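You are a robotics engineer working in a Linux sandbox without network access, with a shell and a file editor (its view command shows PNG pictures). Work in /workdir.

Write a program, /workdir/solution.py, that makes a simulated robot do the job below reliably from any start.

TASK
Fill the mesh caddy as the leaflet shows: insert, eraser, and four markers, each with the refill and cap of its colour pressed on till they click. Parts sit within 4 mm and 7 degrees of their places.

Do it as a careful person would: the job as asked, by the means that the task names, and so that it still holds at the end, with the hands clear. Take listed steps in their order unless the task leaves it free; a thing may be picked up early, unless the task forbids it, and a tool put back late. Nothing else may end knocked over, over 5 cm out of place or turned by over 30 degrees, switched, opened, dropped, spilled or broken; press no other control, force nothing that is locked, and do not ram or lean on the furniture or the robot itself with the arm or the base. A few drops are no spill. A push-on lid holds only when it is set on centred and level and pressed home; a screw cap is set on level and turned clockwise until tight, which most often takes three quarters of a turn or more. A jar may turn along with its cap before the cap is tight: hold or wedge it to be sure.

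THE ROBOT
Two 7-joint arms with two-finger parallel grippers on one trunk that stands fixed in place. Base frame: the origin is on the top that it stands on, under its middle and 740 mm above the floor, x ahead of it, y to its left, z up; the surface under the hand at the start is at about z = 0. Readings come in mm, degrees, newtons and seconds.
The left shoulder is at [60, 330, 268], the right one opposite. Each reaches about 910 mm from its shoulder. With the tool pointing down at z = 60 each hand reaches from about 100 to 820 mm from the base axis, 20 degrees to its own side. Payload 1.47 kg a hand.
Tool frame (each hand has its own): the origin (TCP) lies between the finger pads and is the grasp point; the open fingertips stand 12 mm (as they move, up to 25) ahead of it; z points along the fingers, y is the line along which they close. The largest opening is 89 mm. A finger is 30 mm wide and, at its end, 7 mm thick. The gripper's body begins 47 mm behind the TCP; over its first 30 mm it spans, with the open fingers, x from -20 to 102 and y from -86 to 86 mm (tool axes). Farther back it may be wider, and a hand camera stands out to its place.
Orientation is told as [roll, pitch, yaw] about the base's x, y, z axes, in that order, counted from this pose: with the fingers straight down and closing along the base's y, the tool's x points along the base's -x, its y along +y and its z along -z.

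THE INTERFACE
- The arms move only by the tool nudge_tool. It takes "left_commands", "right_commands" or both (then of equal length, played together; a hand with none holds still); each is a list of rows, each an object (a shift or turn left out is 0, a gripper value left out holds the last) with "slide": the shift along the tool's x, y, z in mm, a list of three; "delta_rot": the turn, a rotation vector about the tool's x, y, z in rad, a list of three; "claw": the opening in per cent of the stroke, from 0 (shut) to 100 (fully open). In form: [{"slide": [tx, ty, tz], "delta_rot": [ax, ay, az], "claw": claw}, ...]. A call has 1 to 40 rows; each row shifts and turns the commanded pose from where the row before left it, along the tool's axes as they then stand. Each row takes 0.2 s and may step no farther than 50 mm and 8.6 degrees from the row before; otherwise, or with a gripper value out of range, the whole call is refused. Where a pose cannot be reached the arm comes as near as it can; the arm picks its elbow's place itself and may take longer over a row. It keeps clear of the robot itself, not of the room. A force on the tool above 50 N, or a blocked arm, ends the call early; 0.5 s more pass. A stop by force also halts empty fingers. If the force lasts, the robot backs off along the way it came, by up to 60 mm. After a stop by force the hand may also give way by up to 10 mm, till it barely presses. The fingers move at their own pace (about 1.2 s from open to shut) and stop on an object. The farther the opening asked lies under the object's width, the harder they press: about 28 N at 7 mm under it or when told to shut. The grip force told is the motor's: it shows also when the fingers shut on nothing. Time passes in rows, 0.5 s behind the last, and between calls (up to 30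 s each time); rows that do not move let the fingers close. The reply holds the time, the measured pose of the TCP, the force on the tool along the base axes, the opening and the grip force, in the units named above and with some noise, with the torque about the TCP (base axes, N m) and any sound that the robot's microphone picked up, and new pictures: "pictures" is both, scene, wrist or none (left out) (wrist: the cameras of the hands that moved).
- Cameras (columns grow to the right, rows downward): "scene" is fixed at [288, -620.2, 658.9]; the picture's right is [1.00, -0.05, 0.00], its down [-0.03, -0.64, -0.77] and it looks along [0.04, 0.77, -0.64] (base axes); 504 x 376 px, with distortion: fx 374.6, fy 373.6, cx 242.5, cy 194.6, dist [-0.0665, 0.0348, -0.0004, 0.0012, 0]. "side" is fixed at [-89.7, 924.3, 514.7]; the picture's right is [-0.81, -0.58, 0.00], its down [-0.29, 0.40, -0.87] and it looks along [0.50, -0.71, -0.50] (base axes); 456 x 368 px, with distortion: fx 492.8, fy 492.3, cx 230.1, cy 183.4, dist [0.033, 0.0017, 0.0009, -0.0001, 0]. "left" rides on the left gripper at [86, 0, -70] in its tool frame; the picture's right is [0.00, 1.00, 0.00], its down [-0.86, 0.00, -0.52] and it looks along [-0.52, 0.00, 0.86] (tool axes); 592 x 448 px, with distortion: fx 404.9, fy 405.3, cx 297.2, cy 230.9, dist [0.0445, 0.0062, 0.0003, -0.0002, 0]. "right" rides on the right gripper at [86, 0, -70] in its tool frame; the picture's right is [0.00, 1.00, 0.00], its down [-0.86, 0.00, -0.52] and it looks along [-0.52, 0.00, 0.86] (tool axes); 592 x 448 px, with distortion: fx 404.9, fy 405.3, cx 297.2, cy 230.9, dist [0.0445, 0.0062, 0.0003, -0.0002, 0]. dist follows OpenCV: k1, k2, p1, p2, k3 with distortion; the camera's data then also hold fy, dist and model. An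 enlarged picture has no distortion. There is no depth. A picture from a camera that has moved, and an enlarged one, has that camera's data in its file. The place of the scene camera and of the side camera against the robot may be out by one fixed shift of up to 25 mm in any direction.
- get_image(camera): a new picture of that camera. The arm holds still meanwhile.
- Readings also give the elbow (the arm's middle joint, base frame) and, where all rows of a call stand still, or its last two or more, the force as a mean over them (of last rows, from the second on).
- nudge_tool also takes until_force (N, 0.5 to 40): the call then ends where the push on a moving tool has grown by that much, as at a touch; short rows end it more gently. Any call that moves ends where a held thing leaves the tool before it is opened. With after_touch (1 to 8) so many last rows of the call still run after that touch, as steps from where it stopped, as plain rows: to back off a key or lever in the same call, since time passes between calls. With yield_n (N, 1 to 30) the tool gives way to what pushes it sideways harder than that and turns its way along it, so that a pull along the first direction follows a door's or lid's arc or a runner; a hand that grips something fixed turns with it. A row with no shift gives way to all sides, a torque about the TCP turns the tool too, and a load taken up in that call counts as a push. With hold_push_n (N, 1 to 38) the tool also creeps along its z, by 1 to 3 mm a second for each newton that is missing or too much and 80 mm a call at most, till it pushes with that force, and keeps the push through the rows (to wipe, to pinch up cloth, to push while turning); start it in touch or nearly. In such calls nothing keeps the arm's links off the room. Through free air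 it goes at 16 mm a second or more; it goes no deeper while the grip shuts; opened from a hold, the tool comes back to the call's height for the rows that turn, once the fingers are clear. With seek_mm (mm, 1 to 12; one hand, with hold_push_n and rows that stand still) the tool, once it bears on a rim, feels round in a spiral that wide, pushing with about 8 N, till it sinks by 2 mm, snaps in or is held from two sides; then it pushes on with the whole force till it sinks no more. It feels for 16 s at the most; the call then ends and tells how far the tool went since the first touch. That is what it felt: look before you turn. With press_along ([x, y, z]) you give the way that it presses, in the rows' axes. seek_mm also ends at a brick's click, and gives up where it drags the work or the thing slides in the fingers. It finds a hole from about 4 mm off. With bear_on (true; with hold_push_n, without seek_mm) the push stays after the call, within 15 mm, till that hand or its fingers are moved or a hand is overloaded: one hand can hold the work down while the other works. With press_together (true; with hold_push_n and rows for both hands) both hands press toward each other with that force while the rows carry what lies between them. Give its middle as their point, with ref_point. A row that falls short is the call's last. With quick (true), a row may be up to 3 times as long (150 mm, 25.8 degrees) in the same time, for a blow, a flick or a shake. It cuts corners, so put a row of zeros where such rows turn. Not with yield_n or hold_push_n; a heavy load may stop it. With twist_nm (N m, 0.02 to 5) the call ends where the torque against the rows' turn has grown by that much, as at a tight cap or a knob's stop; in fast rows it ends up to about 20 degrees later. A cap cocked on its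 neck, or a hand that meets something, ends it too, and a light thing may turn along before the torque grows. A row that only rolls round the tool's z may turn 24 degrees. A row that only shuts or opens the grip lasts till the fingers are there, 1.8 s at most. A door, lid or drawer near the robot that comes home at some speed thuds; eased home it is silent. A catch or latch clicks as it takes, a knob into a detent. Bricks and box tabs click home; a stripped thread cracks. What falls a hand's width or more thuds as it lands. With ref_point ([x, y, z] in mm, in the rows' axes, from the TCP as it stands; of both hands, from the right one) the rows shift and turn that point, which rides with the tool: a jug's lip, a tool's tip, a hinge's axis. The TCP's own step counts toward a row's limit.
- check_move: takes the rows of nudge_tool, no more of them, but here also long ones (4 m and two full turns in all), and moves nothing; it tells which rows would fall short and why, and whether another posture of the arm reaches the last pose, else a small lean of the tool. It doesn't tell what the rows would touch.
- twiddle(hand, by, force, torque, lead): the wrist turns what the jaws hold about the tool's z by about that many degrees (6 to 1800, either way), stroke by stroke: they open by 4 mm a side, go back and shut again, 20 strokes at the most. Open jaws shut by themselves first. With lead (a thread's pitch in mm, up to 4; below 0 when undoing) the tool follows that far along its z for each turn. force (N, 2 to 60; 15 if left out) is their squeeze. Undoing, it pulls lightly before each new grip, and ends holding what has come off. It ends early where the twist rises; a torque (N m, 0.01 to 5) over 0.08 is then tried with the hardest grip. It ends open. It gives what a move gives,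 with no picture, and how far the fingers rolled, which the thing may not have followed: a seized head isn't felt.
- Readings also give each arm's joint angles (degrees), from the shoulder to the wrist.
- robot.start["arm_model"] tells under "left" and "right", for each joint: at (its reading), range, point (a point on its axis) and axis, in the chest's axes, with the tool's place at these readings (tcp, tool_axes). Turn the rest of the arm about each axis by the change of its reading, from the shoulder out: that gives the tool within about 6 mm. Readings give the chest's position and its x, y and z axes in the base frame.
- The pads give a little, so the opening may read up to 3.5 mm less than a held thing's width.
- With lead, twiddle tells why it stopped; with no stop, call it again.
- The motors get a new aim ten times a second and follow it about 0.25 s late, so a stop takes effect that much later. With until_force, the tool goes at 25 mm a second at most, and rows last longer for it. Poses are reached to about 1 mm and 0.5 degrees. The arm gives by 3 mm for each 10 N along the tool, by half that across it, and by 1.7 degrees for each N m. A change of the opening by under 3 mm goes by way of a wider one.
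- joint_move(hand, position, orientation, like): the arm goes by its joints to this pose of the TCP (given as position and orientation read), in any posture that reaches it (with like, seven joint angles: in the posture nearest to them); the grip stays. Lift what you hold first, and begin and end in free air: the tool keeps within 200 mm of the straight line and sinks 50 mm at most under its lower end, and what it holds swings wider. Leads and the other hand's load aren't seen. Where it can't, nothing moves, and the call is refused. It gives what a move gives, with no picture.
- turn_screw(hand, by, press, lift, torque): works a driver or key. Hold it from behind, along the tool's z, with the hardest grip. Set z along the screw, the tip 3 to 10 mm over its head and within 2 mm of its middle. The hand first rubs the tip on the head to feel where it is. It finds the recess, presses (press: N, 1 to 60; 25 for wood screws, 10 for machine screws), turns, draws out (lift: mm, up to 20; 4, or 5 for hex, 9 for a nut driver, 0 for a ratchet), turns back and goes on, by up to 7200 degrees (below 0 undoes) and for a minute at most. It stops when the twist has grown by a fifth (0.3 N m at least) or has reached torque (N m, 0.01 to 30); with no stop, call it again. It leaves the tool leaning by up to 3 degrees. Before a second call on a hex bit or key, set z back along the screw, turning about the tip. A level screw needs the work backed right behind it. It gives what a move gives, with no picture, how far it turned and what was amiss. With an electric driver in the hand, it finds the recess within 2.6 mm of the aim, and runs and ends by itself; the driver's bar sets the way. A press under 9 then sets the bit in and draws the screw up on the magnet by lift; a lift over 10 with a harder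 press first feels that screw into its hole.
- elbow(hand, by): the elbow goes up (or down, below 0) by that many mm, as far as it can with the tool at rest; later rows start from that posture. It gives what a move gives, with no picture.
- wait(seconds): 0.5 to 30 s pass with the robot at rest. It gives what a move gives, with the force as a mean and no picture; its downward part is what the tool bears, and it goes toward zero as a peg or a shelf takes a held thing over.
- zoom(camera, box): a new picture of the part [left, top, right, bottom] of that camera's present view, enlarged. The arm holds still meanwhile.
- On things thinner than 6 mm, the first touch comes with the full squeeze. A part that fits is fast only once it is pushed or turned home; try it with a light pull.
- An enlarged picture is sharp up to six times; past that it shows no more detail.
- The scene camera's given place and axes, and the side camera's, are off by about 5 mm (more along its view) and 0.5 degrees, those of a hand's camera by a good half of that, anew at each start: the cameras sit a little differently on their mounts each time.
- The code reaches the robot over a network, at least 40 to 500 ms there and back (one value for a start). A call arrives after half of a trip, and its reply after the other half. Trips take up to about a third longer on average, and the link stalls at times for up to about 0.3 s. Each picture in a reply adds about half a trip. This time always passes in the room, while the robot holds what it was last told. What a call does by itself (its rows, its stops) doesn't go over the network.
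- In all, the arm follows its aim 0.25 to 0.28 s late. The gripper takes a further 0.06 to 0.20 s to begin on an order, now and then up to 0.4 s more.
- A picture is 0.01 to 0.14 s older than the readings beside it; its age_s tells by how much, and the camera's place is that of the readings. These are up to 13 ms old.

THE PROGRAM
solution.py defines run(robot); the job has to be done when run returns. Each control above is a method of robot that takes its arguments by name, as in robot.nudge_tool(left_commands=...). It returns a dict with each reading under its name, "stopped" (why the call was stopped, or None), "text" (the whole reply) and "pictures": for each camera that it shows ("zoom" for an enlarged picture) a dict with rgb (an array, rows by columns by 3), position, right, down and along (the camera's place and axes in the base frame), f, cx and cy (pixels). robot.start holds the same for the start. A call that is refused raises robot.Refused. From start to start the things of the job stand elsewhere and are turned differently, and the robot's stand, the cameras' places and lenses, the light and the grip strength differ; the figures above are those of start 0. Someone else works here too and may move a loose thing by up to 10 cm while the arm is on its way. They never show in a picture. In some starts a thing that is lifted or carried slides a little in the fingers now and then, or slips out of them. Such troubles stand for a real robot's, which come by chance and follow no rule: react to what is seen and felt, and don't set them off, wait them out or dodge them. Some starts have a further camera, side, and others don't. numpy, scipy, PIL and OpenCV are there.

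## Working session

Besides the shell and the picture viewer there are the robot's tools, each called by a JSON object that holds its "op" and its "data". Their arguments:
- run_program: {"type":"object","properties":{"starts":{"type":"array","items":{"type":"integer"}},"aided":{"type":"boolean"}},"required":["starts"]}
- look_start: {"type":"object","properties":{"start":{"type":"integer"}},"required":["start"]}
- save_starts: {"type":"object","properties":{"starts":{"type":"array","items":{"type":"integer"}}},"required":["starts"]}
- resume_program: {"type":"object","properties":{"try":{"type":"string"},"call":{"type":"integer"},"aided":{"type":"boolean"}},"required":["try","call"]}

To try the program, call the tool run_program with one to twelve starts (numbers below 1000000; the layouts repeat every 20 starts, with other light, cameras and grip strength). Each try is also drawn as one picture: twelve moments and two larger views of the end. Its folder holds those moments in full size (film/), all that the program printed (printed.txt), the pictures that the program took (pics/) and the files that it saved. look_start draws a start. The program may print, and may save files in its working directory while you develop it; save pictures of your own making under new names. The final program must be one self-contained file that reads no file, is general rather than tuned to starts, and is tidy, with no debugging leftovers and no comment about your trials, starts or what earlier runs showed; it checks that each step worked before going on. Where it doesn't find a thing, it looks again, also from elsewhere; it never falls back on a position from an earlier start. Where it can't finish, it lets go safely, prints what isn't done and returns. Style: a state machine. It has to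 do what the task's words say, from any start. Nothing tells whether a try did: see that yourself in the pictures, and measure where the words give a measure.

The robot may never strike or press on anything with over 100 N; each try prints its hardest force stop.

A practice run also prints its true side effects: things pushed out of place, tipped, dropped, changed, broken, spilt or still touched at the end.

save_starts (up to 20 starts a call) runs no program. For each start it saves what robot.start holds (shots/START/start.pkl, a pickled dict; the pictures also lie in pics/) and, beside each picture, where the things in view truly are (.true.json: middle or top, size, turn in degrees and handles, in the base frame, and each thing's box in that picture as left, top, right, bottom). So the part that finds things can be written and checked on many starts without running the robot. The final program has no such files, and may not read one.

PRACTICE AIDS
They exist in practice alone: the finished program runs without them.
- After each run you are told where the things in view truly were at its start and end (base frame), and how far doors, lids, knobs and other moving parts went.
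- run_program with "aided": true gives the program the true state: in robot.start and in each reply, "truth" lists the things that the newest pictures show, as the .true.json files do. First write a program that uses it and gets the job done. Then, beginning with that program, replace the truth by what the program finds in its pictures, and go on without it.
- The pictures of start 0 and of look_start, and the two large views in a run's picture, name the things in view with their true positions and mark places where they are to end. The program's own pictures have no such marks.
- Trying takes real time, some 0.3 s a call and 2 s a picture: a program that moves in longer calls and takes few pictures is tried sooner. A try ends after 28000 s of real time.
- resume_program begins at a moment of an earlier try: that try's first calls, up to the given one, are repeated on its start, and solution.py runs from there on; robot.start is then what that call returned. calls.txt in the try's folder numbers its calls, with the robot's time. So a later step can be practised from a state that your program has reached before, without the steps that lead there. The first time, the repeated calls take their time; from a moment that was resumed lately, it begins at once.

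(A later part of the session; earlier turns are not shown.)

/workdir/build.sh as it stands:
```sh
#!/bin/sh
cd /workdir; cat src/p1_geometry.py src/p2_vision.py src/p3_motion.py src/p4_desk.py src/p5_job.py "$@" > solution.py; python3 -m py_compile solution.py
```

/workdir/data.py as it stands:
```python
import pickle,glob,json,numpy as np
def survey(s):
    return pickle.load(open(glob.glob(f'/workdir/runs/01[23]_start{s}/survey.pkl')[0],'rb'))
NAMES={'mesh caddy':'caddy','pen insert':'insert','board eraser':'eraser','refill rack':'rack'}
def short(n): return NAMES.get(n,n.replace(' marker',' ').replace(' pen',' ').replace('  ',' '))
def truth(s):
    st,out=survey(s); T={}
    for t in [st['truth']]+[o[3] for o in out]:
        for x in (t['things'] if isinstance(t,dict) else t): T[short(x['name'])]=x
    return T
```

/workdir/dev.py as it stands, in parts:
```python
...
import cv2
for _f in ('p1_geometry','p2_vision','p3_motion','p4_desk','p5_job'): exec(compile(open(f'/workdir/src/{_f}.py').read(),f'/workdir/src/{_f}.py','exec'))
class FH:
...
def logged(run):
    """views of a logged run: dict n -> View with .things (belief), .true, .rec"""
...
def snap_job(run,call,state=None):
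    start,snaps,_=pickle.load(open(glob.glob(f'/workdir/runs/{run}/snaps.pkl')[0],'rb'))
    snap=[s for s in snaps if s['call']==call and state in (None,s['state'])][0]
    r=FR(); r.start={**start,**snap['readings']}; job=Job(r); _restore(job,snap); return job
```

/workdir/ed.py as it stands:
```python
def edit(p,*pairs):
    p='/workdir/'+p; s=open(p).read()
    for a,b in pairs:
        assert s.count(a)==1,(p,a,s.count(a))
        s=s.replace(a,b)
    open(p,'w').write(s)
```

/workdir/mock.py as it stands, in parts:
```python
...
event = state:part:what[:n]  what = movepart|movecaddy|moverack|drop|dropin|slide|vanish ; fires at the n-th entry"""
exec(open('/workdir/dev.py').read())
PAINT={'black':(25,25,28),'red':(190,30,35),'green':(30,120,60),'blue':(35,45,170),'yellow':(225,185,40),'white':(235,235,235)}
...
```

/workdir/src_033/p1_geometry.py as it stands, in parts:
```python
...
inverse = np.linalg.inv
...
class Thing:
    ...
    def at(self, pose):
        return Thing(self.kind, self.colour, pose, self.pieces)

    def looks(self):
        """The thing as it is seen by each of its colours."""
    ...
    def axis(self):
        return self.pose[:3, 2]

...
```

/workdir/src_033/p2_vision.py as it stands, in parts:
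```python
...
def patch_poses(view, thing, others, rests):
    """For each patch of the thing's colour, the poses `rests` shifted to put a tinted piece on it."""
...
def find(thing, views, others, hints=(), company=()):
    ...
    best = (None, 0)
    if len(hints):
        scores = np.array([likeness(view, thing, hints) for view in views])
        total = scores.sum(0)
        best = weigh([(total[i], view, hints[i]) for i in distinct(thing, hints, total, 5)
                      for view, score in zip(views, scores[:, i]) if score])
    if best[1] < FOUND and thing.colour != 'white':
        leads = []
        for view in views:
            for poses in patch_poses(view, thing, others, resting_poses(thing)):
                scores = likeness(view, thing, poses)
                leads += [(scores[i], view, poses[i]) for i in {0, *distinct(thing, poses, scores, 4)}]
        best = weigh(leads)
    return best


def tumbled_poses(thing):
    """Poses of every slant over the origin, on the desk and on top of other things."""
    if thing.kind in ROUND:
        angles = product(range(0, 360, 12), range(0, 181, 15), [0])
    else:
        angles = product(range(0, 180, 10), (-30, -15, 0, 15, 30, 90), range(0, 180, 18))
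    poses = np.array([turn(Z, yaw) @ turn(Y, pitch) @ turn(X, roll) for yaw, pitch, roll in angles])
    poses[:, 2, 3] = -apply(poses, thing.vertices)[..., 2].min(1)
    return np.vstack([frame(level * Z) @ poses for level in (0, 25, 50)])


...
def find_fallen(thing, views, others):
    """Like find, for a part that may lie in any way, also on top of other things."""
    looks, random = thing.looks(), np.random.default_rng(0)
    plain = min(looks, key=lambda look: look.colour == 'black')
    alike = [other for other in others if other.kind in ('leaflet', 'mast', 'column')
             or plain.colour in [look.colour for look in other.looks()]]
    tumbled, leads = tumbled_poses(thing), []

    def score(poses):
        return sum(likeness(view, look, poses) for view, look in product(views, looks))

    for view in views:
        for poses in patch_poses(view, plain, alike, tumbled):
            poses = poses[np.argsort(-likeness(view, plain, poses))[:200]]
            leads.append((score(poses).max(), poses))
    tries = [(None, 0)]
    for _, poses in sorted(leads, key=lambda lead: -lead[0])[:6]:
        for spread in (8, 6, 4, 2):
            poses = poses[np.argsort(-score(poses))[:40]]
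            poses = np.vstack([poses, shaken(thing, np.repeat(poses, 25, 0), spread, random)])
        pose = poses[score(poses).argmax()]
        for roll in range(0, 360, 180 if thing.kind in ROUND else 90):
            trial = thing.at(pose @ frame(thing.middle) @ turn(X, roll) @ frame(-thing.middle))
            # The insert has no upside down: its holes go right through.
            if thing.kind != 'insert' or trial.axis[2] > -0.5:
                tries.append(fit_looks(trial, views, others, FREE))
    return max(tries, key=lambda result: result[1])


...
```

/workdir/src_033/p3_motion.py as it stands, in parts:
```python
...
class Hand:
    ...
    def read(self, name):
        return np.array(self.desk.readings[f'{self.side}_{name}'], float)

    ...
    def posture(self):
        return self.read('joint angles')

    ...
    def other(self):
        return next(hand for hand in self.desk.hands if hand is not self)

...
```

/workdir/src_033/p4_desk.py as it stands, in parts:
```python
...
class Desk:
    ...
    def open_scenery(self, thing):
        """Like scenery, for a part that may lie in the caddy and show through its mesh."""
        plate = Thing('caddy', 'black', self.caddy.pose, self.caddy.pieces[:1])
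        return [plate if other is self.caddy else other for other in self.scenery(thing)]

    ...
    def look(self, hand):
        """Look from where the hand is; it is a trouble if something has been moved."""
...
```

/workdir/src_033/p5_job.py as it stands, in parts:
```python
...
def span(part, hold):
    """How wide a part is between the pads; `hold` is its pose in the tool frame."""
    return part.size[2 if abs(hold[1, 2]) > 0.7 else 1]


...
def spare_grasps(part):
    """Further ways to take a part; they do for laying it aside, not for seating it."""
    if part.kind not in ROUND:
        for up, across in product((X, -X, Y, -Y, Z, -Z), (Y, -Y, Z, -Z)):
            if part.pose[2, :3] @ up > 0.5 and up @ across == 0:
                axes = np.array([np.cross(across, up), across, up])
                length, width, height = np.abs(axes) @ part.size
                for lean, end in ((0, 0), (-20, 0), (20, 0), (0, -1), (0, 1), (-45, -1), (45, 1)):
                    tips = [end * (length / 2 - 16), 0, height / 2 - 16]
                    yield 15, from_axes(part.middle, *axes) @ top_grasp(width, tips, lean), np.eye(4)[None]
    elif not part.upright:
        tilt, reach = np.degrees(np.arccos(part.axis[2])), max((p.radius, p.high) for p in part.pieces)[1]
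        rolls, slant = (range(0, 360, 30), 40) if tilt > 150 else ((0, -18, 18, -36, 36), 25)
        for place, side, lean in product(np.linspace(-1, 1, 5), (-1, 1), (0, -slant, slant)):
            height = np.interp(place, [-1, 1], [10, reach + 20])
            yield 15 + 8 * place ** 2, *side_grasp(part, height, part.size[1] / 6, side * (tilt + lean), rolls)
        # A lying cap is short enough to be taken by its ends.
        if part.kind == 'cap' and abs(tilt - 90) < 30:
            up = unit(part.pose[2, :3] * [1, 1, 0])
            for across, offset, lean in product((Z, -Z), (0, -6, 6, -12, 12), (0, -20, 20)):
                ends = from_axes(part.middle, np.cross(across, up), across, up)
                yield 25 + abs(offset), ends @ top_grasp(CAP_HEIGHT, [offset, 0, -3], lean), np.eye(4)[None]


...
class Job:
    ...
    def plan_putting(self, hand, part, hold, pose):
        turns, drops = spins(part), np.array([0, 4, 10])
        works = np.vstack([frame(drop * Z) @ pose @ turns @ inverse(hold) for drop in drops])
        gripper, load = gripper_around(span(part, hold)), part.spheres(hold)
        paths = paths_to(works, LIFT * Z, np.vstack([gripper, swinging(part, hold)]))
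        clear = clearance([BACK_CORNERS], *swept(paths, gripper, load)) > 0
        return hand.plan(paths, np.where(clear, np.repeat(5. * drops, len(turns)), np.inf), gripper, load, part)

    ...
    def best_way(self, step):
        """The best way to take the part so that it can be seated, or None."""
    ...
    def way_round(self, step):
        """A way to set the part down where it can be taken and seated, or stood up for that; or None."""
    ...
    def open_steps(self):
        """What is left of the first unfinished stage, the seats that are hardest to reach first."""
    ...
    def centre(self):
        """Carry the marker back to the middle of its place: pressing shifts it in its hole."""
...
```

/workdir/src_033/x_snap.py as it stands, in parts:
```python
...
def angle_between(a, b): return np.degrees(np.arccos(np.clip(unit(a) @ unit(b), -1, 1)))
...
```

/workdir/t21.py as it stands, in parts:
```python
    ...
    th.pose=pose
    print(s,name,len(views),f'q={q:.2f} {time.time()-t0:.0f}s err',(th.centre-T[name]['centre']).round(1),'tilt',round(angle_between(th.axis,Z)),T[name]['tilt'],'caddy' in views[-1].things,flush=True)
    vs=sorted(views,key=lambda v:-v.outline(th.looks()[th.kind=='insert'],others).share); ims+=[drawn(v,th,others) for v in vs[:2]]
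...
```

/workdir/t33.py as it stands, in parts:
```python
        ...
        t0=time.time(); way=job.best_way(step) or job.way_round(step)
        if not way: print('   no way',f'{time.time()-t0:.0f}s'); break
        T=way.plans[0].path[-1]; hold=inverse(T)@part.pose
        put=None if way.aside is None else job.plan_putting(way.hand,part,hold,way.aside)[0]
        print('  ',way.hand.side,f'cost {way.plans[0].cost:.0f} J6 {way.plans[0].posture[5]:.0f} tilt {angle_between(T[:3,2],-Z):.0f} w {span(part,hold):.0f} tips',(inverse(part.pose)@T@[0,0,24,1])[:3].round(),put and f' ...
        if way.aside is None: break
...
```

```bash
cd /workdir && cat src/p3_motion.py
```

```text
# ---------------------------------------------------------------------- arms

MAST = [Thing('mast', pose=frame(), pieces=[drum(50, [(0, 0), (55, 0)]), drum(42, [(55, 0), (92, 0)]),
                                            block(200, 56, 92, 116, 6, at=(-20, 0))]),
        Thing('mast', pose=frame([-8, 0, 100]) @ turn(Y, -14), pieces=[drum(22, [(0, 0), (800, 0)])])]
DESK_TOP = Thing('desk', pose=frame(), pieces=[block(3000, 3000, -50, 0)])
# Boxes stand in the back corners; the hand keeps out of them as far as its work allows.
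BACK_CORNERS = Thing('corners', pose=frame(), pieces=[block(300, 500, 0, 95, at=(670, y)) for y in (-520, 520)])
WALL = Thing('wall', pose=frame([880, 0, 0]), pieces=[block(300, 3000, 0, 1500)])
SAFE_HEIGHT = 150
# The spheres that stand for the upper arm, the forearm and the wrist.
LINK_RADII = np.array([62, 58, 58, 62, 62] + [50, 46, 44, 44, 44, 44] + [52, 42, 42, 42.])
FOREARM = slice(5, 11)


class Arm:
    """Kinematics of one arm, for many postures at once."""

    def __init__(self, model, chest):
        self.zero, self.limits = np.array(model['at']), np.array(model['range'])
        self.points = apply(chest, np.array(model['point']))
        self.axes = unit(np.array(model['axis']) @ chest[:3, :3].T)
        self.tool = chest @ from_axes(model['tcp'], *model['tool_axes'])
        self.shoulder = self.points[0]
        self.column = Thing('column', pose=frame(self.shoulder * [1, 1, 0]), pieces=[
            drum(66, [(0, 0), (15, 0)]), drum(48, [(15, 0), (self.shoulder[2], 0)])])
        # At rest the arm points outwards, with the tool down and well above the desk.
        self.rest = np.array([0., -10, 0, 110, 0, 80, 0])
        ahead = self.forward(self.rest[None])[0][0, :3, 3] - self.shoulder
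        outward = 90 * np.sign(self.shoulder[1]) - np.degrees(np.arctan2(ahead[1], ahead[0]))
        self.rest[0] = outward * np.sign(self.axes[0, 2])

    def forward(self, postures):
        """The tool's poses, and a point on each joint's axis and its direction."""
        link = np.tile(np.eye(4), (len(postures), 1, 1))
        points, axes = [], []
        for point, axis, angle in zip(self.points, self.axes, np.radians(postures - self.zero).T):
            points.append(link[:, :3, :3] @ point + link[:, :3, 3])
            axes.append(link[:, :3, :3] @ axis)
            joint = np.tile(np.eye(4), (len(postures), 1, 1))
            joint[:, :3, :3] = Rotation.from_rotvec(np.outer(angle, axis)).as_matrix()
            joint[:, :3, 3] = point - joint[:, :3, :3] @ point
            link = link @ joint
        return link @ self.tool, np.stack(points, 1), np.stack(axes, 1)

    def solve(self, poses, postures, rounds):
        """Postures that reach the poses with the third joint as given, and which of them do."""
        postures, free = postures.copy(), [0, 1, 3, 4, 5, 6]
        for _ in range(rounds):
            tools, points, axes = self.forward(postures)
            spin = poses[:, :3, :3] @ np.swapaxes(tools[:, :3, :3], 1, 2)
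            error = np.c_[(poses - tools)[:, :3, 3] / 300, Rotation.from_matrix(spin).as_rotvec()]
            levers = np.cross(axes, tools[:, None, :3, 3] - points) / 300
            rates = np.concatenate([levers, axes], 2)[:, free]
            step = np.linalg.solve(rates @ np.swapaxes(rates, 1, 2) + 1e-3 * np.eye(6),
                                   rates @ error[..., None])[..., 0]
            step /= np.maximum(np.abs(step).max(1, keepdims=True) / 0.5, 1)
            postures[:, free] += np.degrees(step)
        postures[:, ::2] = (postures[:, ::2] + 180) % 360 - 180
        return postures, np.linalg.norm(error, axis=1) < 3e-3

    def seeds(self, poses):
        """For each pose some elbow-up postures to start the search from."""
        styles = np.array([(0, -10, elbow, 120, *wrist, 0) for elbow in (0, -35, 35)
                           for wrist in ((0, 75), (100, 45), (-100, 45), (140, -45))], float)
        poses = np.repeat(poses, len(styles), 0)
        postures = np.tile(styles, (len(poses) // len(styles), 1))
        wrist = poses[:, :3, 3] - 240 * poses[:, :3, 2] - self.shoulder
        bearing = np.degrees(np.arctan2(wrist[:, 1], wrist[:, 0]))
        postures[:, 0] = bearing * np.sign(self.axes[0, 2]) - postures[:, 2]
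        tools, _, axes = self.forward(postures)
        sine = np.sum(np.cross(tools[:, :3, 1], poses[:, :3, 1]) * axes[:, 6], 1)
        postures[:, 6] = np.degrees(np.arctan2(sine, np.sum(tools[:, :3, 1] * poses[:, :3, 1], 1)))
        return postures, len(styles)

    def slack(self, postures):
        return np.minimum(postures - self.limits[:, 0], self.limits[:, 1] - postures).min(-1)

    def links(self, postures):
        """The tool's poses and the centres of the spheres that stand for the links."""
        tools, points, axes = self.forward(postures)
        shoulder, upper, elbow, wrist, flange = (points[:, i] for i in (0, 2, 3, 4, 6))
        bend = wrist + axes[:, 4] * np.sum((elbow - wrist) * axes[:, 4], 1, keepdims=True)
        centres = [*np.linspace(shoulder, upper, 4), elbow, *np.linspace(bend, wrist, 7),
                   *np.linspace(flange - 105 * tools[:, :3, 2], flange - 15 * tools[:, :3, 2], 3)]
        return tools, np.stack(centres, 1)


def sphere_gap(centres, radii, others, other_radii):
    apart = np.linalg.norm(centres[..., :, None, :] - others[..., None, :, :], axis=-1)
    return (apart - radii[:, None] - other_radii).min((-1, -2))


# A path lists the poses of a tool on its way down: high, near and at the work.
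Plan = namedtuple('Plan', 'cost posture path')


def paths_to(works, rise, spheres, slant=0, climb=30):
    """Paths down to the poses (n, 4, 4); the upper leg may slant along the tool."""
    near = works.copy()
    near[:, :3, 3] += rise
    lowest = (apply(near, spheres[:, :3])[..., 2] - spheres[:, 3]).min(-1, keepdims=True)
    high = near.copy()
    high[:, :3, 3] += np.maximum(SAFE_HEIGHT - lowest, climb) * (Z - slant * works[:, :3, 2] * [1, 1, 0])
    return np.stack([high, near, works], 1)


def swept(paths, gripper, load=None):
    """The centres and radii of the spheres along each path; a load counts down to the near pose."""
    legs = [np.linspace(paths[:, i], paths[:, i + 1], 5, axis=1)[:, 1:] for i in range(paths.shape[1] - 1)]
    poses = np.concatenate([paths[:, :1], *legs], 1)
    sets = [(poses, gripper)] + ([] if load is None else [(poses[:, :5], load)])
    return (np.concatenate([apply(at, spheres[:, :3]).reshape(len(paths), -1, 3) for at, spheres in sets], 1),
            np.concatenate([np.tile(spheres[:, 3], at.shape[1]) for at, spheres in sets]))


def swinging(part, hold):
    """The spheres of a held part in the tool frame; a box that is held by one end may swing."""
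    by_end = part.kind not in ROUND and abs(inverse(hold)[0, 3]) > 30
    return np.vstack([part.spheres(turn(Y, swing) @ hold) for swing in ((-45, 0, 45) if by_end else (0,))])


def rows_between(start, end, step):
    """Rows for nudge_tool that lead in a straight line from one pose to the other."""
    way = untwist(inverse(start) @ end)
    count = int(np.ceil(max(np.linalg.norm(way[:3]) / step, np.linalg.norm(way[3:]) / 6, 1)))
    return [{'slide': (way[:3] @ turn(way[3:], i / count)[:3, :3] / count).tolist(),
             'delta_rot': np.radians(way[3:] / count).tolist()} for i in range(count)]


class Hand:
    """One arm with its gripper and camera."""

    def __init__(self, desk, side):
        self.desk, self.side = desk, side
        start = desk.readings
        self.arm = Arm(start['arm_model'][side],
                       from_axes(start['chest position'], *start['chest axes']))
        self.mirror = np.array([1, np.sign(self.arm.shoulder[1]), 1])
        self.trim = np.eye(4)       # from the read pose to the one that the camera reports
        self.mount = np.eye(4)      # from the reported pose of the camera to its true one
        self.calibrated = False
        self.random = np.random.default_rng(0)
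        self.arrival = None         # the posture in which the arm last came to its work
        self.shunned = np.zeros((0, 7))     # such postures that did not serve
        self.aim = self.pose        # where the last order leads
        self.path = []              # the way by which the hand came down
        self.load, self.hold = None, None   # the thing in the fingers, its pose in the tool frame

    def read(self, name):
        return np.array(self.desk.readings[f'{self.side}_{name}'], float)

    @property
    def pose(self):
        rotation = Rotation.from_euler('xyz', self.read('orientation'), degrees=True)
        return frame(self.read('position'), rotation.as_matrix()) @ TOOL_DOWN @ self.trim

    @property
    def opening(self):
        return float(self.read('width'))

    @property
    def posture(self):
        return self.read('joint angles')

    @property
    def other(self):
        return next(hand for hand in self.desk.hands if hand is not self)

    def spheres(self):
        """The gripper and its load as rows of (x, y, z, radius) in the tool frame."""
        spheres = gripper_spheres(self.opening)
        return np.vstack([swinging(self.load, self.hold), spheres]) if self.load else spheres

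    def view(self, enlarged=1):
        """A picture with the arm at rest; it also tells where the tool is better than the readings do."""
        self.desk.call('wait', seconds=0.5)
        half = np.array(self.desk.robot.start['pictures'][self.side]['rgb'].shape[1::-1]) / 2
        box = np.r_[half - half / enlarged, half + half / enlarged].round().astype(int)
        reply = self.desk.robot.zoom(camera=self.side, box=box.tolist())
        view = View(reply['pictures']['zoom'], self)
        self.trim = self.trim @ inverse(self.pose) @ view.tool
        return view

    # Planning

    def robot_gap(self, postures, spheres, other_posture):
        """The least gap between the moving parts of this arm and the rest of the robot."""
        tools, links = self.arm.links(postures)
        hand, radii = apply(tools, spheres[:, :3]), spheres[:, 3]
        outer = np.concatenate([links[:, FOREARM.start:], hand], 1)
        outer_radii = np.r_[LINK_RADII[FOREARM.start:], radii]
        other_tool, other_links = self.other.arm.links(other_posture[None])
        other_body = self.other.spheres()[-BODY_SPHERES:]
        return np.min([
            clearance([self.arm.column, *MAST], outer, outer_radii),
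            clearance([self.other.arm.column], outer, outer_radii + 30),
            sphere_gap(outer[:, 5:], outer_radii[5:], links[:, :3], LINK_RADII[:3] - 8),
            sphere_gap(hand, radii, links[:, FOREARM], LINK_RADII[FOREARM]),
            sphere_gap(np.concatenate([links, hand[:, ::-3]], 1), np.r_[LINK_RADII, radii[::-3]] + 55,
                       np.concatenate([other_links, apply(other_tool, other_body[:, :3])], 1),
                       np.r_[LINK_RADII, other_body[:, 3] + 30])], 0)

    def crowding(self, paths, gripper, load=None, ignore=None, margin=1):
        """For each path a cost for passing close to things; infinite where it touches any."""
        centres, radii = swept(paths, gripper, load)
        middle = paths[..., :3, 3].mean((0, 1))
        span = np.linalg.norm(centres - middle, axis=-1).max() + 70
        nearby = [thing for thing in (*self.desk.obstacles(ignore), *MAST) if thing.distance(middle) < span]
        gaps = np.array([np.full(len(paths), 40), *(clearance([thing], centres, radii, 40) for thing in nearby)])
        costs = (np.sum(30 / (np.maximum(gaps, 0) + 2) - 30 / 42, 0)
                 + 0.3 * (10 - clearance([BACK_CORNERS], centres, radii, 10)))
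        return np.where((gaps.min(0) >= margin) & ((centres[..., 2] - radii).min(1) > 0.5), costs, np.inf)

    def plan(self, paths, costs, gripper, load=None, ignore=None, margin=1):
        """Plans for the paths (n, k, 4, 4) that the arm can follow without touching, cheapest first."""
        costs = costs + self.crowding(paths, gripper, load, ignore, margin)
        order, plans = np.argsort(costs)[:np.isfinite(costs).sum()], []
        while len(order) and len(plans) < 8:
            batch, order = order[:40], order[40:]
            plans += self.postures_for(paths[batch], costs[batch], gripper, self.desk.obstacles(ignore))
        return sorted(plans, key=lambda plan: plan.cost)

    def postures_for(self, paths, costs, gripper, obstacles):
        postures, styles = self.arm.seeds(paths[:, -1])
        rows = np.repeat(np.arange(len(paths)), styles)
        worst = np.zeros(len(rows))
        # With a load the arm does not pass from one bend of the wrist to the other.
        bend = -1 if self.load and self.posture[5] < 0 else 1
        for stage in reversed(range(paths.shape[1])):
            first = stage == paths.shape[1] - 1
            solved, good = self.arm.solve(paths[rows, stage], postures, 22 if first else 9)
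            good &= (self.arm.slack(solved) > 5) & (first | (np.abs(solved - postures).max(1) < 50))
            rows, postures, worst = rows[good], solved[good], worst[good]
            if not len(rows):
                return []
            links = self.arm.links(postures)[1]
            room = np.minimum(clearance(obstacles, links, LINK_RADII),
                              (links[..., 2] - LINK_RADII).min(1))
            gap = self.robot_gap(postures, gripper, self.other.arm.rest)
            strain = (200 / np.maximum(room, 1)
                      + 100 / (np.maximum(gap, 0) + 4) + 0.5 * np.maximum(45 - gap, 0)
                      + 60 / self.arm.slack(postures) + np.abs(postures) @ [0, 0, 0.06, 0, 0.02, 0, 0]
                      + 150 / np.maximum(postures[:, 3] - 20, 1)
                      + np.interp(bend * postures[:, 5], [10, 35], [30, 0]))
            good = (room > 8) & (gap > 2)
            rows, postures, worst = rows[good], postures[good], np.maximum(worst, strain)[good]
            if not len(rows):
                return []
        failures = np.sum(np.abs(postures[:, None] - self.shunned).max(-1) < 15, 1)
        total = costs[rows] + worst + 0.01 * np.abs(postures - self.posture).sum(1) + 10 * failures
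        best = [min(np.flatnonzero(rows == row), key=total.__getitem__)
                for row in np.unique(rows[failures < 5])]
        return [Plan(total[i], postures[i], paths[rows[i]]) for i in best]

    def room(self, postures):
        """For each posture the gaps to the things and to the robot, less those wanted in a sweep."""
        (tools, links), spheres = self.arm.links(postures), self.spheres()
        to_things = clearance([*self.desk.obstacles(), DESK_TOP, BACK_CORNERS],
                              np.concatenate([links, apply(tools, spheres[:, :3])], 1),
                              np.r_[LINK_RADII, spheres[:, 3]])
        return np.c_[to_things - 30, self.robot_gap(postures, spheres, self.other.posture) - 12]

    def sweep_is_free(self, start, end, least):
        """Whether the joints can turn evenly from one posture to the other."""
        postures = np.linspace(start, end, int(np.abs(end - start).max() / 3) + 3)
        track = self.arm.forward(postures)[0][:, :3, 3]
        chord = unit(track[-1] - track[0])
        swing = np.linalg.norm(track - track[0] - np.outer((track - track[0]) @ chord, chord), axis=1)
        return (swing.max() < 170 and track[:, 2].min() > min(track[0, 2], track[-1, 2]) - 35
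                and np.all(self.room(postures) >= least))

    def route(self, goal, direct):
        """Postures that lead to the goal by free sweeps, if there are any."""
        start, random = self.posture, self.random
        least = np.minimum(self.room(np.array([start, goal])).min(0) - 2, 0)
        if direct and self.sweep_is_free(start, goal, least):
            return [goal]
        for spread in np.linspace(5, 40, 120):
            stops = np.linspace(start, goal, random.integers(3, 5))
            stops[1:-1] += random.normal(0, spread, 7) * [1, 1, 0.3, 1, 0.5, 1, 0.5]
            if (self.arm.slack(stops[1:-1]).min() > 5 and self.room(stops[1:-1]).min() > 0
                    and all(self.sweep_is_free(*leg, least) for leg in zip(stops, stops[1:]))):
                return list(stops[1:])
        return []

    # Moving

    def travel(self, plans):
        """Go to the high end of the first of the plans that the robot accepts."""
        self.withdraw()
        for plan, direct in ((plan, direct) for direct in (True, False, False) for plan in plans[:6]):
            route, self.arrival = self.route(plan.posture, direct), plan.posture
            with suppress(self.desk.robot.Refused):
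                for posture in route[:-1]:
                    self.swing(self.arm.forward(posture[None])[0][0], posture)
                if route:
                    self.swing(plan.path[0], plan.posture)
                    if self.can_follow(plan.path):
                        self.path = plan.path
                        return
            self.shun()
        raise Trouble(f'the {self.side} arm finds no way to the work')

    def shun(self):
        """Make later plans prefer another way to the work than the last one."""
        self.shunned = np.vstack([self.shunned, self.arrival])

    def visit(self, poses, costs, margin=1):
        """Go to the best of the poses; to a low one from above."""
        paths = paths_to(poses, 0, self.spheres(), climb=0)[:, :2]
        self.travel(self.plan(paths, costs, self.spheres(), margin=margin))
        if self.path[0][2, 3] > self.path[1][2, 3] + 1:
            self.slide(self.path[1])

    def parked(self):
        return np.abs(self.posture - self.arm.rest)[:2].max() < 15

    def park(self):
        if not self.parked():
            rests = np.array([np.r_[self.arm.rest[:6], roll] for roll in (self.posture[6] * 0.9, 0)])
            poses = self.arm.forward(rests)[0]
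            self.travel([Plan(0, rest, pose[None]) for rest, pose in zip(rests, poses)])

    def swing(self, pose, posture):
        orientation = Rotation.from_matrix((pose @ TOOL_DOWN)[:3, :3]).as_euler('xyz', degrees=True)
        reply = self.desk.call('joint_move', hand=self.side, position=pose[:3, 3].tolist(),
                               orientation=orientation.tolist(), like=posture.tolist())
        self.aim = self.pose if reply['stopped'] else pose
        if reply['stopped']:
            raise Trouble(f'the {self.side} arm was stopped on its way')

    def nudge(self, rows, **options):
        return self.desk.call('nudge_tool', **{f'{self.side}_commands': rows}, **options)

    def can_follow(self, path):
        rows = [row for start, end in zip(path, path[1:]) for row in rows_between(start, end, 20)]
        return len(rows) <= 1 or 'would fall short' not in self.desk.robot.check_move(
            **{f'{self.side}_commands': rows})['text']

    def slide(self, target, step=25, guard=None, lead=(0, 0, 0)):
        """Move straight to the target; False if a touch of `guard` newtons ended the move.

        `lead` is added to the order to make up for the arm's giving way.
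        """
        rows = rows_between(self.aim, frame(lead) @ target, step)
        options = {'until_force': guard} if guard else {}
        for first in range(0, len(rows), 40):
            reply = self.nudge(rows[first:first + 40], **options)
            if 'out of reach' in reply['text'] or (reply['stopped'] and not guard):
                self.aim = self.pose
                raise Trouble(f'a move of the {self.side} hand ended early')
            if reply['stopped']:
                way = unit(target[:3, 3] - self.aim[:3, 3])
                self.aim = frame(way * (way @ (self.pose - target)[:3, 3])) @ target
                return False
        self.aim = target
        return True

    def settle(self, points, tolerance=0.4):
        """Take out the arm's error, as measured at points of the tool frame.

        The arm ignores tiny orders, so each correction goes by way of a short rise.
        """
        up = 2 * self.aim[2, :3]
        for _ in range(6):
            if np.abs((apply(self.aim, points) - apply(self.pose, points)) * [1, 1, 0.5]).max() < tolerance:
                return
            error = 0.7 * untwist(inverse(self.pose) @ self.aim)
            self.nudge([{'slide': (error[:3] + up).tolist(), 'delta_rot': np.radians(error[3:]).tolist()},
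                        {'slide': (-up).tolist()}])

    def open_to(self, opening):
        if abs(opening - self.opening) > 1:
            self.nudge([{'claw': float(np.clip(100 * opening / FULL_OPENING, 0, 100))}])

    def rise(self, height):
        """Go straight up until nothing of the hand and its load is under that height."""
        spheres = self.spheres()
        lift = height - (apply(self.aim, spheres[:, :3])[:, 2] - spheres[:, 3]).min()
        if lift > 2:
            self.slide(frame(lift * Z) @ self.aim)

    def withdraw(self):
        """Go back up the way that the hand came down."""
        path, self.path = self.path, []
        for pose, step in reversed(list(zip(path, (20, 8)))):
            if pose[2, 3] > self.aim[2, 3] + 1:
                self.slide(pose, step)
```

```bash
cd /workdir && grep -n "def looks" -A22 src/p1_geometry.py; grep -n "def upright" -A4 src/p1_geometry.py; grep -n "'eraser'" src/p1_geometry.py; cat ed.py; awk '/^#1014 /,/^#1082 /' runs/034_start417/log.txt | cut -c1-200
```

```text
175:    def looks(self):
176-        """The thing as it is seen by each of its colours."""
177-        if self.kind not in SECOND_COLOUR:
178-            return [self]
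179-        pieces = [copy(piece) for piece in self.pieces]
180-        for piece in pieces:
181-            piece.tinted = not piece.tinted
182-        return [self, Thing(self.kind, SECOND_COLOUR[self.kind], self.pose, pieces)]
183-
184-    def point(self, *local):
185-        return apply(self.pose, np.array([local], float))[0]
186-
187-    @property
188-    def centre(self):
189-        return self.point(*self.middle)
190-
191-    @property
192-    def axis(self):
193-        return self.pose[:3, 2]
194-
195-    @property
196-    def upright(self):
197-        return self.axis[2] > 0.9
196:    def upright(self):
197-        return self.axis[2] > 0.9
198-
199-    def distance(self, points):
200-        local = (points - self.pose[:3, 3]) @ self.pose[:3, :3]
140:    'eraser': [block(108, 48, 0, 9.9, 2, tinted=False),
158:SECOND_COLOUR = {'insert': 'slate', 'barrel': 'white', 'refill': 'white', 'eraser': 'black'}
def edit(p,*pairs):
    p='/workdir/'+p; s=open(p).read()
    for a,b in pairs:
        assert s.count(a)==1,(p,a,s.count(a))
        s=s.replace(a,b)
    open(p,'w').write(s)
#1014 t=1623.5 r=1875 recover eraser left w=0.0 F=[-0.2,-0.5,0.3]
#1014 t=1623.5 r=1875 choose eraser left w=0.0 F=[-0.2,-0.5,0.3]
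#1014 t=1623.5 r=1875 revisit eraser left w=0.0 F=[-0.2,-0.5,0.3]
    v171 refine eraser [0.00,0.47] [348.6,31.4,20.0] ERR[141.6,-1.6,4.0] yaw 32.5 tilt 180
  TROUBLE the eraser is not in the caddy
#1023 t=1635.4 r=1885 recover eraser left w=88.4 F=[-0.1,0.5,0.2]
#1023 t=1635.4 r=1885 survey eraser left w=88.4 F=[-0.1,0.5,0.2]
    search 6 unknown ['eraser']
    search 10 unknown ['eraser']
    search 16 unknown ['eraser']
    find_fallen eraser views=16 q=0.00 False
  TROUBLE the eraser is nowhere to be seen
#1080 t=1720.1 r=1955 recover eraser left w=88.4 F=[-0.4,-0.1,0.1]
#1081 t=1725.5 r=1957 survey eraser left w=60.1 F=[0.4,0.1,-0.2]
    search 6 unknown ['eraser']
    search 10 unknown ['eraser']
    v198 review moved rack  -> 
    #1130 ODD joint_move 2.4s from [-44.0,-6.0,-3.0,104.0,-0.0,77.0,-91.0] like [-2.0,-1.0,-3.0,97.0,2.0,82.0,-118.0] got [-21.0,-2.0,15.0,97.0,2.0,82.0,-119.0]
    search 16 unknown ['eraser']
    find_fallen eraser views=16 q=0.00 False
  TROUBLE the eraser is nowhere to be seen
#1139 t=1808.6 r=2028 recover eraser left w=88.1 F=[0.7,0.1,0.5]
#1140 t=1813.7 r=2030 survey eraser left w=60.1 F=[0.9,-0.6,0.0]
    search 6 unknown ['eraser']
    search 10 unknown ['eraser']
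    search 16 unknown ['eraser']
    find_fallen eraser views=16 q=0.00 False
  TROUBLE the eraser is nowhere to be seen
#1197 t=1895.6 r=2092 recover eraser left w=88.5 F=[1.3,0.7,0.0]
#1198 t=1900.7 r=2094 survey eraser left w=60.6 F=[-0.6,-0.5,0.0]
    v220 review moved rack ERR[2.7,1.0,0.0] yaw 0.0 tilt 0 -> ERR[0.5,0.5,0.0] yaw 0.1 tilt 0
    search 6 unknown ['eraser']
    search 10 unknown ['eraser']
    v230 review moved rack  -> 
    #1247 ODD joint_move 1.7s from [-45.0,-4.0,-2.0,95.0,1.0,80.0,-88.0] like [-4.0,-0.0,-2.0,88.0,3.0,85.0,-116.0] got [-22.0,-0.0,16.0,88.0,3.0,86.0,-116.0]
    search 16 unknown ['eraser']
    find_fallen eraser views=16 q=0.00 False
  TROUBLE the eraser is nowhere to be seen
#1256 t=1983.6 r=2157 recover eraser left w=88.5 F=[-0.3,-0.5,0.0]
#1257 t=1988.7 r=2159 survey eraser left w=60.4 F=[0.7,-0.1,-0.4]
    v239 review moved rack ERR[2.7,0.9,0.0] yaw 0.0 tilt 0 -> ERR[0.5,0.3,0.0] yaw 0.1 tilt 0
    search 6 unknown ['eraser']
    search 10 unknown ['eraser']
    #1304 ODD joint_move 1.9s from [-86.0,-10.0,-4.0,110.0,-1.0,80.0,-64.0] like [-42.0,-2.0,-3.0,105.0,-2.0,82.0,-88.0] got [-59.0,-2.0,13.0,104.0,-1.0,82.0,-89.0]
    v249 review moved rack  -> 
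    search 16 unknown ['eraser']
    find_fallen eraser views=16 q=0.00 False
  TROUBLE the eraser is nowhere to be seen
#1314 t=2070.7 r=2219 recover eraser left w=88.7 F=[-0.4,-0.6,-0.2]
#1315 t=2075.9 r=2221 survey eraser left w=60.3 F=[-0.3,-0.7,0.2]
    v252 review moved rack ERR[2.8,0.9,0.0] yaw 0.1 tilt 0 -> ERR[0.5,0.5,0.0] yaw 0.1 tilt 0
    search 6 unknown ['eraser']
    search 10 unknown ['eraser']
    v262 review moved rack  -> 
    #1363 ODD joint_move 2.3s from [-6.0,-9.0,1.0,103.0,6.0,90.0,-116.0] like [34.0,2.0,0.0,92.0,6.0,94.0,-146.0] got [14.0,2.0,19.0,92.0,5.0,94.0,-146.0]
    search 16 unknown ['eraser']
    find_fallen eraser views=16 q=0.00 False
  TROUBLE the eraser is nowhere to be seen
#1371 t=2157.5 r=2283 recover eraser left w=88.1 F=[0.3,-0.2,0.5]
#1372 t=2163.0 r=2285 survey eraser left w=60.4 F=[-0.3,0.5,-0.1]
    search 6 unknown ['eraser']
    search 10 unknown ['eraser']
    search 16 unknown ['eraser']
    find_fallen eraser views=16 q=0.00 False
  TROUBLE the eraser is nowhere to be seen
#1428 t=2246.1 r=2348 give_up eraser left w=88.5 F=[0.6,0.0,0.0]
    #1429 ODD joint_move 6.0s from [-60.0,-49.0,0.0,149.0,26.0,56.0,-73.0] like [-90.0,-10.0,0.0,110.0,0.0,80.0,-66.0] got [-87.0,-10.0,-3.0,110.0,-0.0,80.0,-65.0]
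```

```bash
cd /workdir && python3 - <<'E'
from ed import edit
edit('src/p2_vision.py',
("""    plain = min(looks, key=lambda look: look.colour == 'black')
    alike = [other for other in others if other.kind in ('leaflet', 'mast', 'column')
             or plain.colour in [look.colour for look in other.looks()]]
    tumbled, leads = tumbled_poses(thing), []
""","""    # Black is the least telling colour, but an eraser may show nothing but its felt.
    telling = looks if thing.kind == 'eraser' else [min(looks, key=lambda look: look.colour == 'black')]
    tumbled, leads = tumbled_poses(thing), []
"""),
("""    for view in views:
        for poses in patch_poses(view, plain, alike, tumbled):
""","""    for view, plain in product(views, telling):
        alike = [other for other in others if other.kind in ('leaflet', 'mast', 'column')
                 or plain.colour in [look.colour for look in other.looks()]]
        for poses in patch_poses(view, plain, alike, tumbled):
"""),
("(-30, -15, 0, 15, 30, 90), range(0, 180, 18))","(-30, -15, 0, 15, 30, 90), range(0, 181, 18))"))
edit('src/p5_job.py',
("""            height = np.interp(place, [-1, 1], [10, reach + 20])
""","""            # With a slant only the lowest corner of the pads reaches under the axis.
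            height = np.interp(place, [-1, 1], [10, reach + (20 if lean >= 0 else -5)])
"""))
E
cat > t36.py <<'E'
"""find_fallen for the felt-up eraser of 034_417"""
exec(open('/workdir/dev.py').read())
run_='034_start417'; name='eraser'
V=logged(run_)
for c0,c1 in ((1023,1080),(1081,1139)):
    views=[v for v in V.values() if c0<v.rec['call']<=c1 and v.hand.calibrated]
    T={}
    for v in views: T.update(v.rec['truth'])
    job=snap_job(run_,c1,'recover'); d=job.desk; th=d.eraser
    t0=time.time(); pose,q=find_fallen(th,views,d.open_scenery(th))
    if pose is None: print('none'); continue
    th.pose=pose
    print(len(views),f'q={q:.2f} {time.time()-t0:.0f}s err',(th.centre-T[name]['centre']).round(1),'tilt',round(angle_between(th.axis,Z)),T[name]['tilt'],flush=True)
d.strays.add(th)
step=job.open_steps()[0]; part=step.part
for hop in range(4):
    t0=time.time(); way=job.best_way(step) or job.way_round(step)
    if not way: print('   no way',f'{time.time()-t0:.0f}s'); break
    T=way.plans[0].path[-1]; hold=inverse(T)@part.pose
    put=None if way.aside is None else job.plan_putting(way.hand,part,hold,way.aside)[0]
    print('  ',way.hand.side,f'cost {way.plans[0].cost:.0f} J6 {way.plans[0].posture[5]:.0f} tilt {angle_between(T[:3,2],-Z):.0f} w {span(part,hold):.0f} tips',(inverse(part.pose)@T@[0,0,24,1])[:3].round(),put and f'put cost {put.cost:.0f} J6 {put.posture[5]:.0f} tilt {angle_between(put.path[-1][:3,2],-Z):.0f} at {part.at(way.aside).centre.round()} up {way.aside[2,:3].round(1)}',f'{time.time()-t0:.0f}s',flush=True)
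    if way.aside is None: break
    part.pose=way.aside
E
OMP_NUM_THREADS=1 python3 t36.py
```

```text
16 q=0.75 13s err [0.6 0.5 1.9] tilt 179 180
16 q=0.75 12s err [0.5 0.5 2.4] tilt 177 180
   left cost 12 J6 76 tilt 45 w 50 tips [38.  0. 17.] put cost 11 J6 102 tilt 45 at [240. 220.  55.] up [1. 0. 0.] 18s
   left cost 14 J6 98 tilt 45 w 50 tips [38. -0. 15.] put cost 22 J6 107 tilt 45 at [240. 220.  16.] up [0. 0. 1.] 3s
   left cost 13 J6 78 tilt 15 w 50 tips [-0.  0. 19.] None 1s
```

View /workdir/runs/034_start414/film.png

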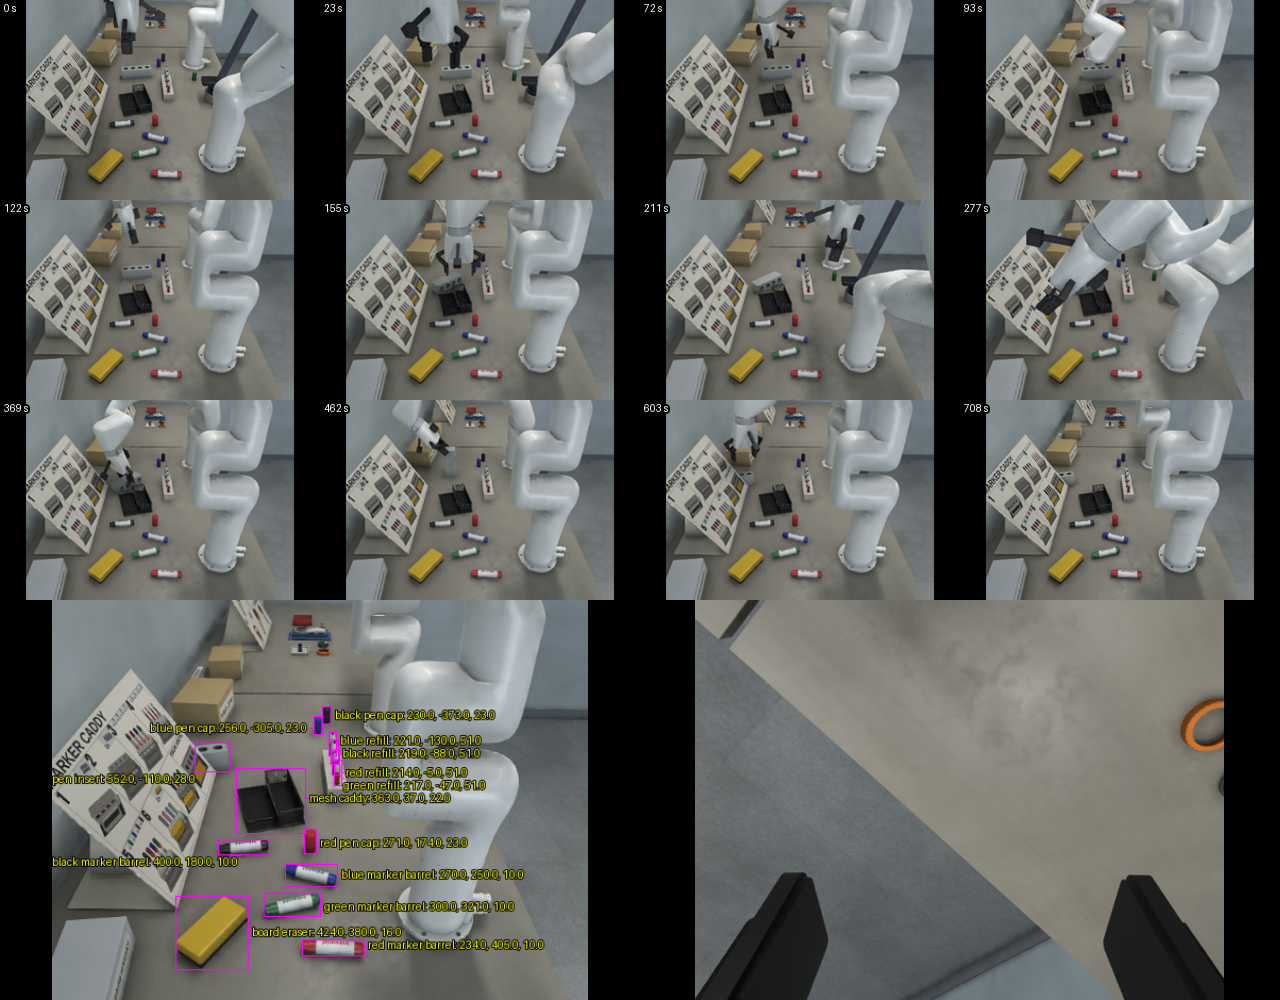

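```bash
cd /workdir; awk '/^#81 /,/^#290 /' runs/034_start414/log.txt | grep -v ODD | cut -c1-200 | head -70; OMP_NUM_THREADS=1 python3 t21.py
```

```text
#81 t=151.2 r=170 recover insert right w=0.2 F=[0.7,0.0,0.2]
#81 t=151.2 r=170 choose insert right w=0.2 F=[0.7,0.0,0.2]
#81 t=151.2 r=170 revisit insert right w=0.2 F=[0.7,0.0,0.2]
    v19 refine insert [0.18,1.00] [331.2,27.3,30.0] ERR[-77.8,122.3,5.0] yaw 60.1 tilt 92
  TROUBLE the insert is not in the caddy
#88 t=162.2 r=179 recover insert right w=88.3 F=[0.7,0.5,0.2]
#88 t=162.2 r=179 survey insert right w=88.3 F=[0.7,0.5,0.2]
    v21 review moved green refill ERR[1.2,-1.0,-0.3] tilt 0.0/0 -> ERR[-0.3,0.7,-0.3] tilt 0.0/0
    search 6 unknown ['insert']
    search 10 unknown ['insert']
    search 16 unknown ['insert']
    find_fallen insert views=8 q=0.77 ('[409.0,-96.0,26.0]', 'ERR[0.5,-1.1,1.1] yaw -0.1 tilt 92')
    search 16 unknown []
#145 t=280.6 r=410 choose insert right w=88.3 F=[0.8,-0.5,-0.1]
#145 t=280.6 r=410 examine insert right w=88.3 F=[0.8,-0.5,-0.1]
    find_fallen insert views=4 q=0.80 ('[409.0,-95.0,26.0]', 'ERR[-0.0,-0.2,0.5] yaw 0.1 tilt 92')
    v39 located insert stray=True [409.0,-95.0,26.0] up=[0.02,-1.0,0.02] ERR[-0.0,-0.2,0.5] yaw 0.1 tilt 92
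#159 t=333.4 r=476 choose insert right w=88.3 F=[0.5,0.0,0.4]
#159 t=333.4 r=502 approach insert right w=88.3 F=[0.5,0.0,0.4]
#167 t=359.8 r=517 grip insert right w=62.4 F=[1.9,-0.2,-0.4]
    settle [0.2,-0.1,-0.7]
#175 t=372.9 r=524 lift insert right w=52.0 F=[-0.1,-0.4,0.1] lean=-106
#177 t=377.1 r=528 put_down insert right w=52.0 F=[-0.6,-0.7,0.1]
    settle [-0.0,0.1,0.4]
    #184 nudge_tool t=395.6 stopped=stopped in row 23 (right hand): the force on the tool changed by as much as was asked; the commanded pose now  heard=None
#187 t=400.8 r=559 choose insert right w=62.3 F=[0.2,-0.2,0.3]
#187 t=400.8 r=559 examine insert right w=62.3 F=[0.2,-0.2,0.3]
    find_fallen insert views=4 q=0.84 ('[401.0,-205.0,75.0]', 'ERR[-0.4,-0.5,0.2] yaw -12.4 tilt 90')
    v45 located insert stray=True [401.0,-205.0,75.0] up=[-1.0,-0.0,-0.0] ERR[-0.4,-0.5,0.2] yaw -12.4 tilt 90
#200 t=423.1 r=596 choose insert right w=88.6 F=[0.4,0.9,0.8]
#200 t=423.1 r=605 approach insert right w=88.6 F=[0.4,0.9,0.8]
#208 t=447.5 r=622 grip insert right w=56.4 F=[-0.4,-0.4,-0.3]
    settle [0.1,0.1,-0.7]
#217 t=461.8 r=630 lift insert right w=45.8 F=[0.1,-0.1,1.0] lean=45
#219 t=466.0 r=633 put_down insert right w=45.8 F=[-1.2,0.0,-0.6]
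    #220 joint_move t=470.3 stopped=stopped (right hand): the held thing left the tool; the commanded pose is now the measured one heard=thud
  TROUBLE the right arm was stopped on its way
#220 t=470.3 r=638 recover insert right w=0.0 F=[0.2,1.5,-3.2]
#220 t=470.3 r=638 choose insert right w=0.0 F=[0.2,1.5,-3.2]
#220 t=470.3 r=638 revisit insert right w=0.0 F=[0.2,1.5,-3.2]
    v49 refine insert [0.31,1.00] [331.2,27.3,30.0] ERR[-220.8,137.3,2.0] yaw 89.1 tilt 3
  TROUBLE the insert is not in the caddy
#227 t=481.7 r=647 recover insert right w=89.0 F=[0.0,0.5,0.4]
#227 t=481.7 r=647 survey insert right w=89.0 F=[0.0,0.5,0.4]
    search 6 unknown []
#248 t=515.4 r=673 choose insert right w=89.0 F=[0.2,0.3,0.1]
#248 t=515.4 r=673 examine insert right w=89.0 F=[0.2,0.3,0.1]
    find_fallen insert views=4 q=0.77 ('[517.0,-121.0,28.0]', 'ERR[-34.8,-10.6,-0.4] yaw -0.2 tilt 3')
    v59 located insert stray=True [517.0,-121.0,28.0] up=[0.01,0.04,1.0] ERR[-34.8,-10.6,-0.4] yaw -0.2 tilt 3
#272 t=561.8 r=729 choose insert right w=89.0 F=[-1.2,0.1,-0.1]
  TROUBLE there is no way to take and seat the insert
#272 t=561.8 r=729 recover insert right w=89.0 F=[-1.2,0.1,-0.1]
#272 t=561.8 r=729 choose insert right w=89.0 F=[-1.2,0.1,-0.1]
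#272 t=561.8 r=729 examine insert right w=89.0 F=[-1.2,0.1,-0.1]
    find_fallen insert views=4 q=0.94 ('[552.0,-110.0,28.0]', 'ERR[-0.3,-0.1,0.1] yaw -0.2 tilt 3')
    v63 located insert stray=True [552.0,-110.0,28.0] up=[0.01,0.05,1.0] ERR[-0.3,-0.1,0.1] yaw -0.2 tilt 3
#286 t=592.4 r=771 choose insert right w=89.0 F=[-0.3,-1.0,-0.4]
  TROUBLE there is no way to take and seat the insert
#286 t=592.4 r=771 recover insert right w=89.0 F=[-0.3,-1.0,-0.4]
#286 t=592.4 r=771 choose insert right w=89.0 F=[-0.3,-1.0,-0.4]
#286 t=592.4 r=771 examine insert right w=89.0 F=[-0.3,-1.0,-0.4]
    find_fallen insert views=4 q=0.65 ('[517.0,-121.0,28.0]', 'ERR[-34.8,-10.6,-0.3] yaw -0.2 tilt 3')
    v67 located insert stray=True [552.0,-110.0,28.0] up=[0.01,0.04,1.0] ERR[-0.3,-0.2,0.2] yaw -0.2 tilt 3
#303 t=626.7 r=803 choose insert right w=89.0 F=[0.2,-0.1,0.1]
  TROUBLE there is no way to take and seat the insert
#303 t=626.7 r=803 recover insert right w=89.0 F=[0.2,-0.1,0.1]
#303 t=626.7 r=803 choose insert right w=89.0 F=[0.2,-0.1,0.1]
#303 t=626.7 r=803 examine insert right w=89.0 F=[0.2,-0.1,0.1]
    find_fallen insert views=4 q=0.65 ('[517.0,-121.0,28.0]', 'ERR[-34.9,-10.6,-0.2] yaw -0.2 tilt 3')
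    v71 located insert stray=True [552.0,-110.0,28.0] up=[0.01,0.04,1.0] ERR[-0.4,-0.1,0.3] yaw -0.2 tilt 3
100 green refill 16 q=0.73 9s err [-0.1 -0.5  0.7] tilt 38 38 True
101 insert 3 q=0.98 2s err [-0.  -0.5 -0. ] tilt 1 0 True
105 insert 8 q=0.51 8s err [43.9 36.6 69.1] tilt 98 90 True
107 insert 8 q=0.85 7s err [-0.2 -0.7  0. ] tilt 85 85 True
112 blue cap 16 q=0.98 3s err [-0.6 -0.8  1.1] tilt 115 65 True
117 eraser 16 q=0.34 30s err [ 121.1 -127.8   13.2] tilt 84 90 True
119 red barrel 10 q=0.92 3s err [-0.5  0.5 -0.2] tilt 66 66 True
```

```bash
cd /workdir && sed 's#/workdir/src/{_f}#/workdir/src_033/{_f}#g' dev.py > /tmp/dev_old.py && sed "s#/workdir/dev.py#/tmp/dev_old.py#" t21.py > /tmp/t21_old.py && OMP_NUM_THREADS=1 python3 /tmp/t21_old.py 105 117; cat t26.py | head -30; nproc
```

```text
105 insert 8 q=0.44 10s err [48.  39.5 73. ] tilt 97 90 True
117 eraser 16 q=0.56 10s err [-3.5  2.9 -0.9] tilt 79 90 True
from dev import *
run=sys.argv[1]; V=logged(run); ims=[]
for n in map(int,sys.argv[3:]):
    v=V[n]; ims.append(cv2.resize(draw(v,list(v.things.values()),k=2),None,fx=.55,fy=.55,interpolation=cv2.INTER_AREA))
ims=[cv2.resize(i,(ims[0].shape[1],ims[0].shape[0])) for i in ims]
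sheet(ims,int(sys.argv[2]))
2
```

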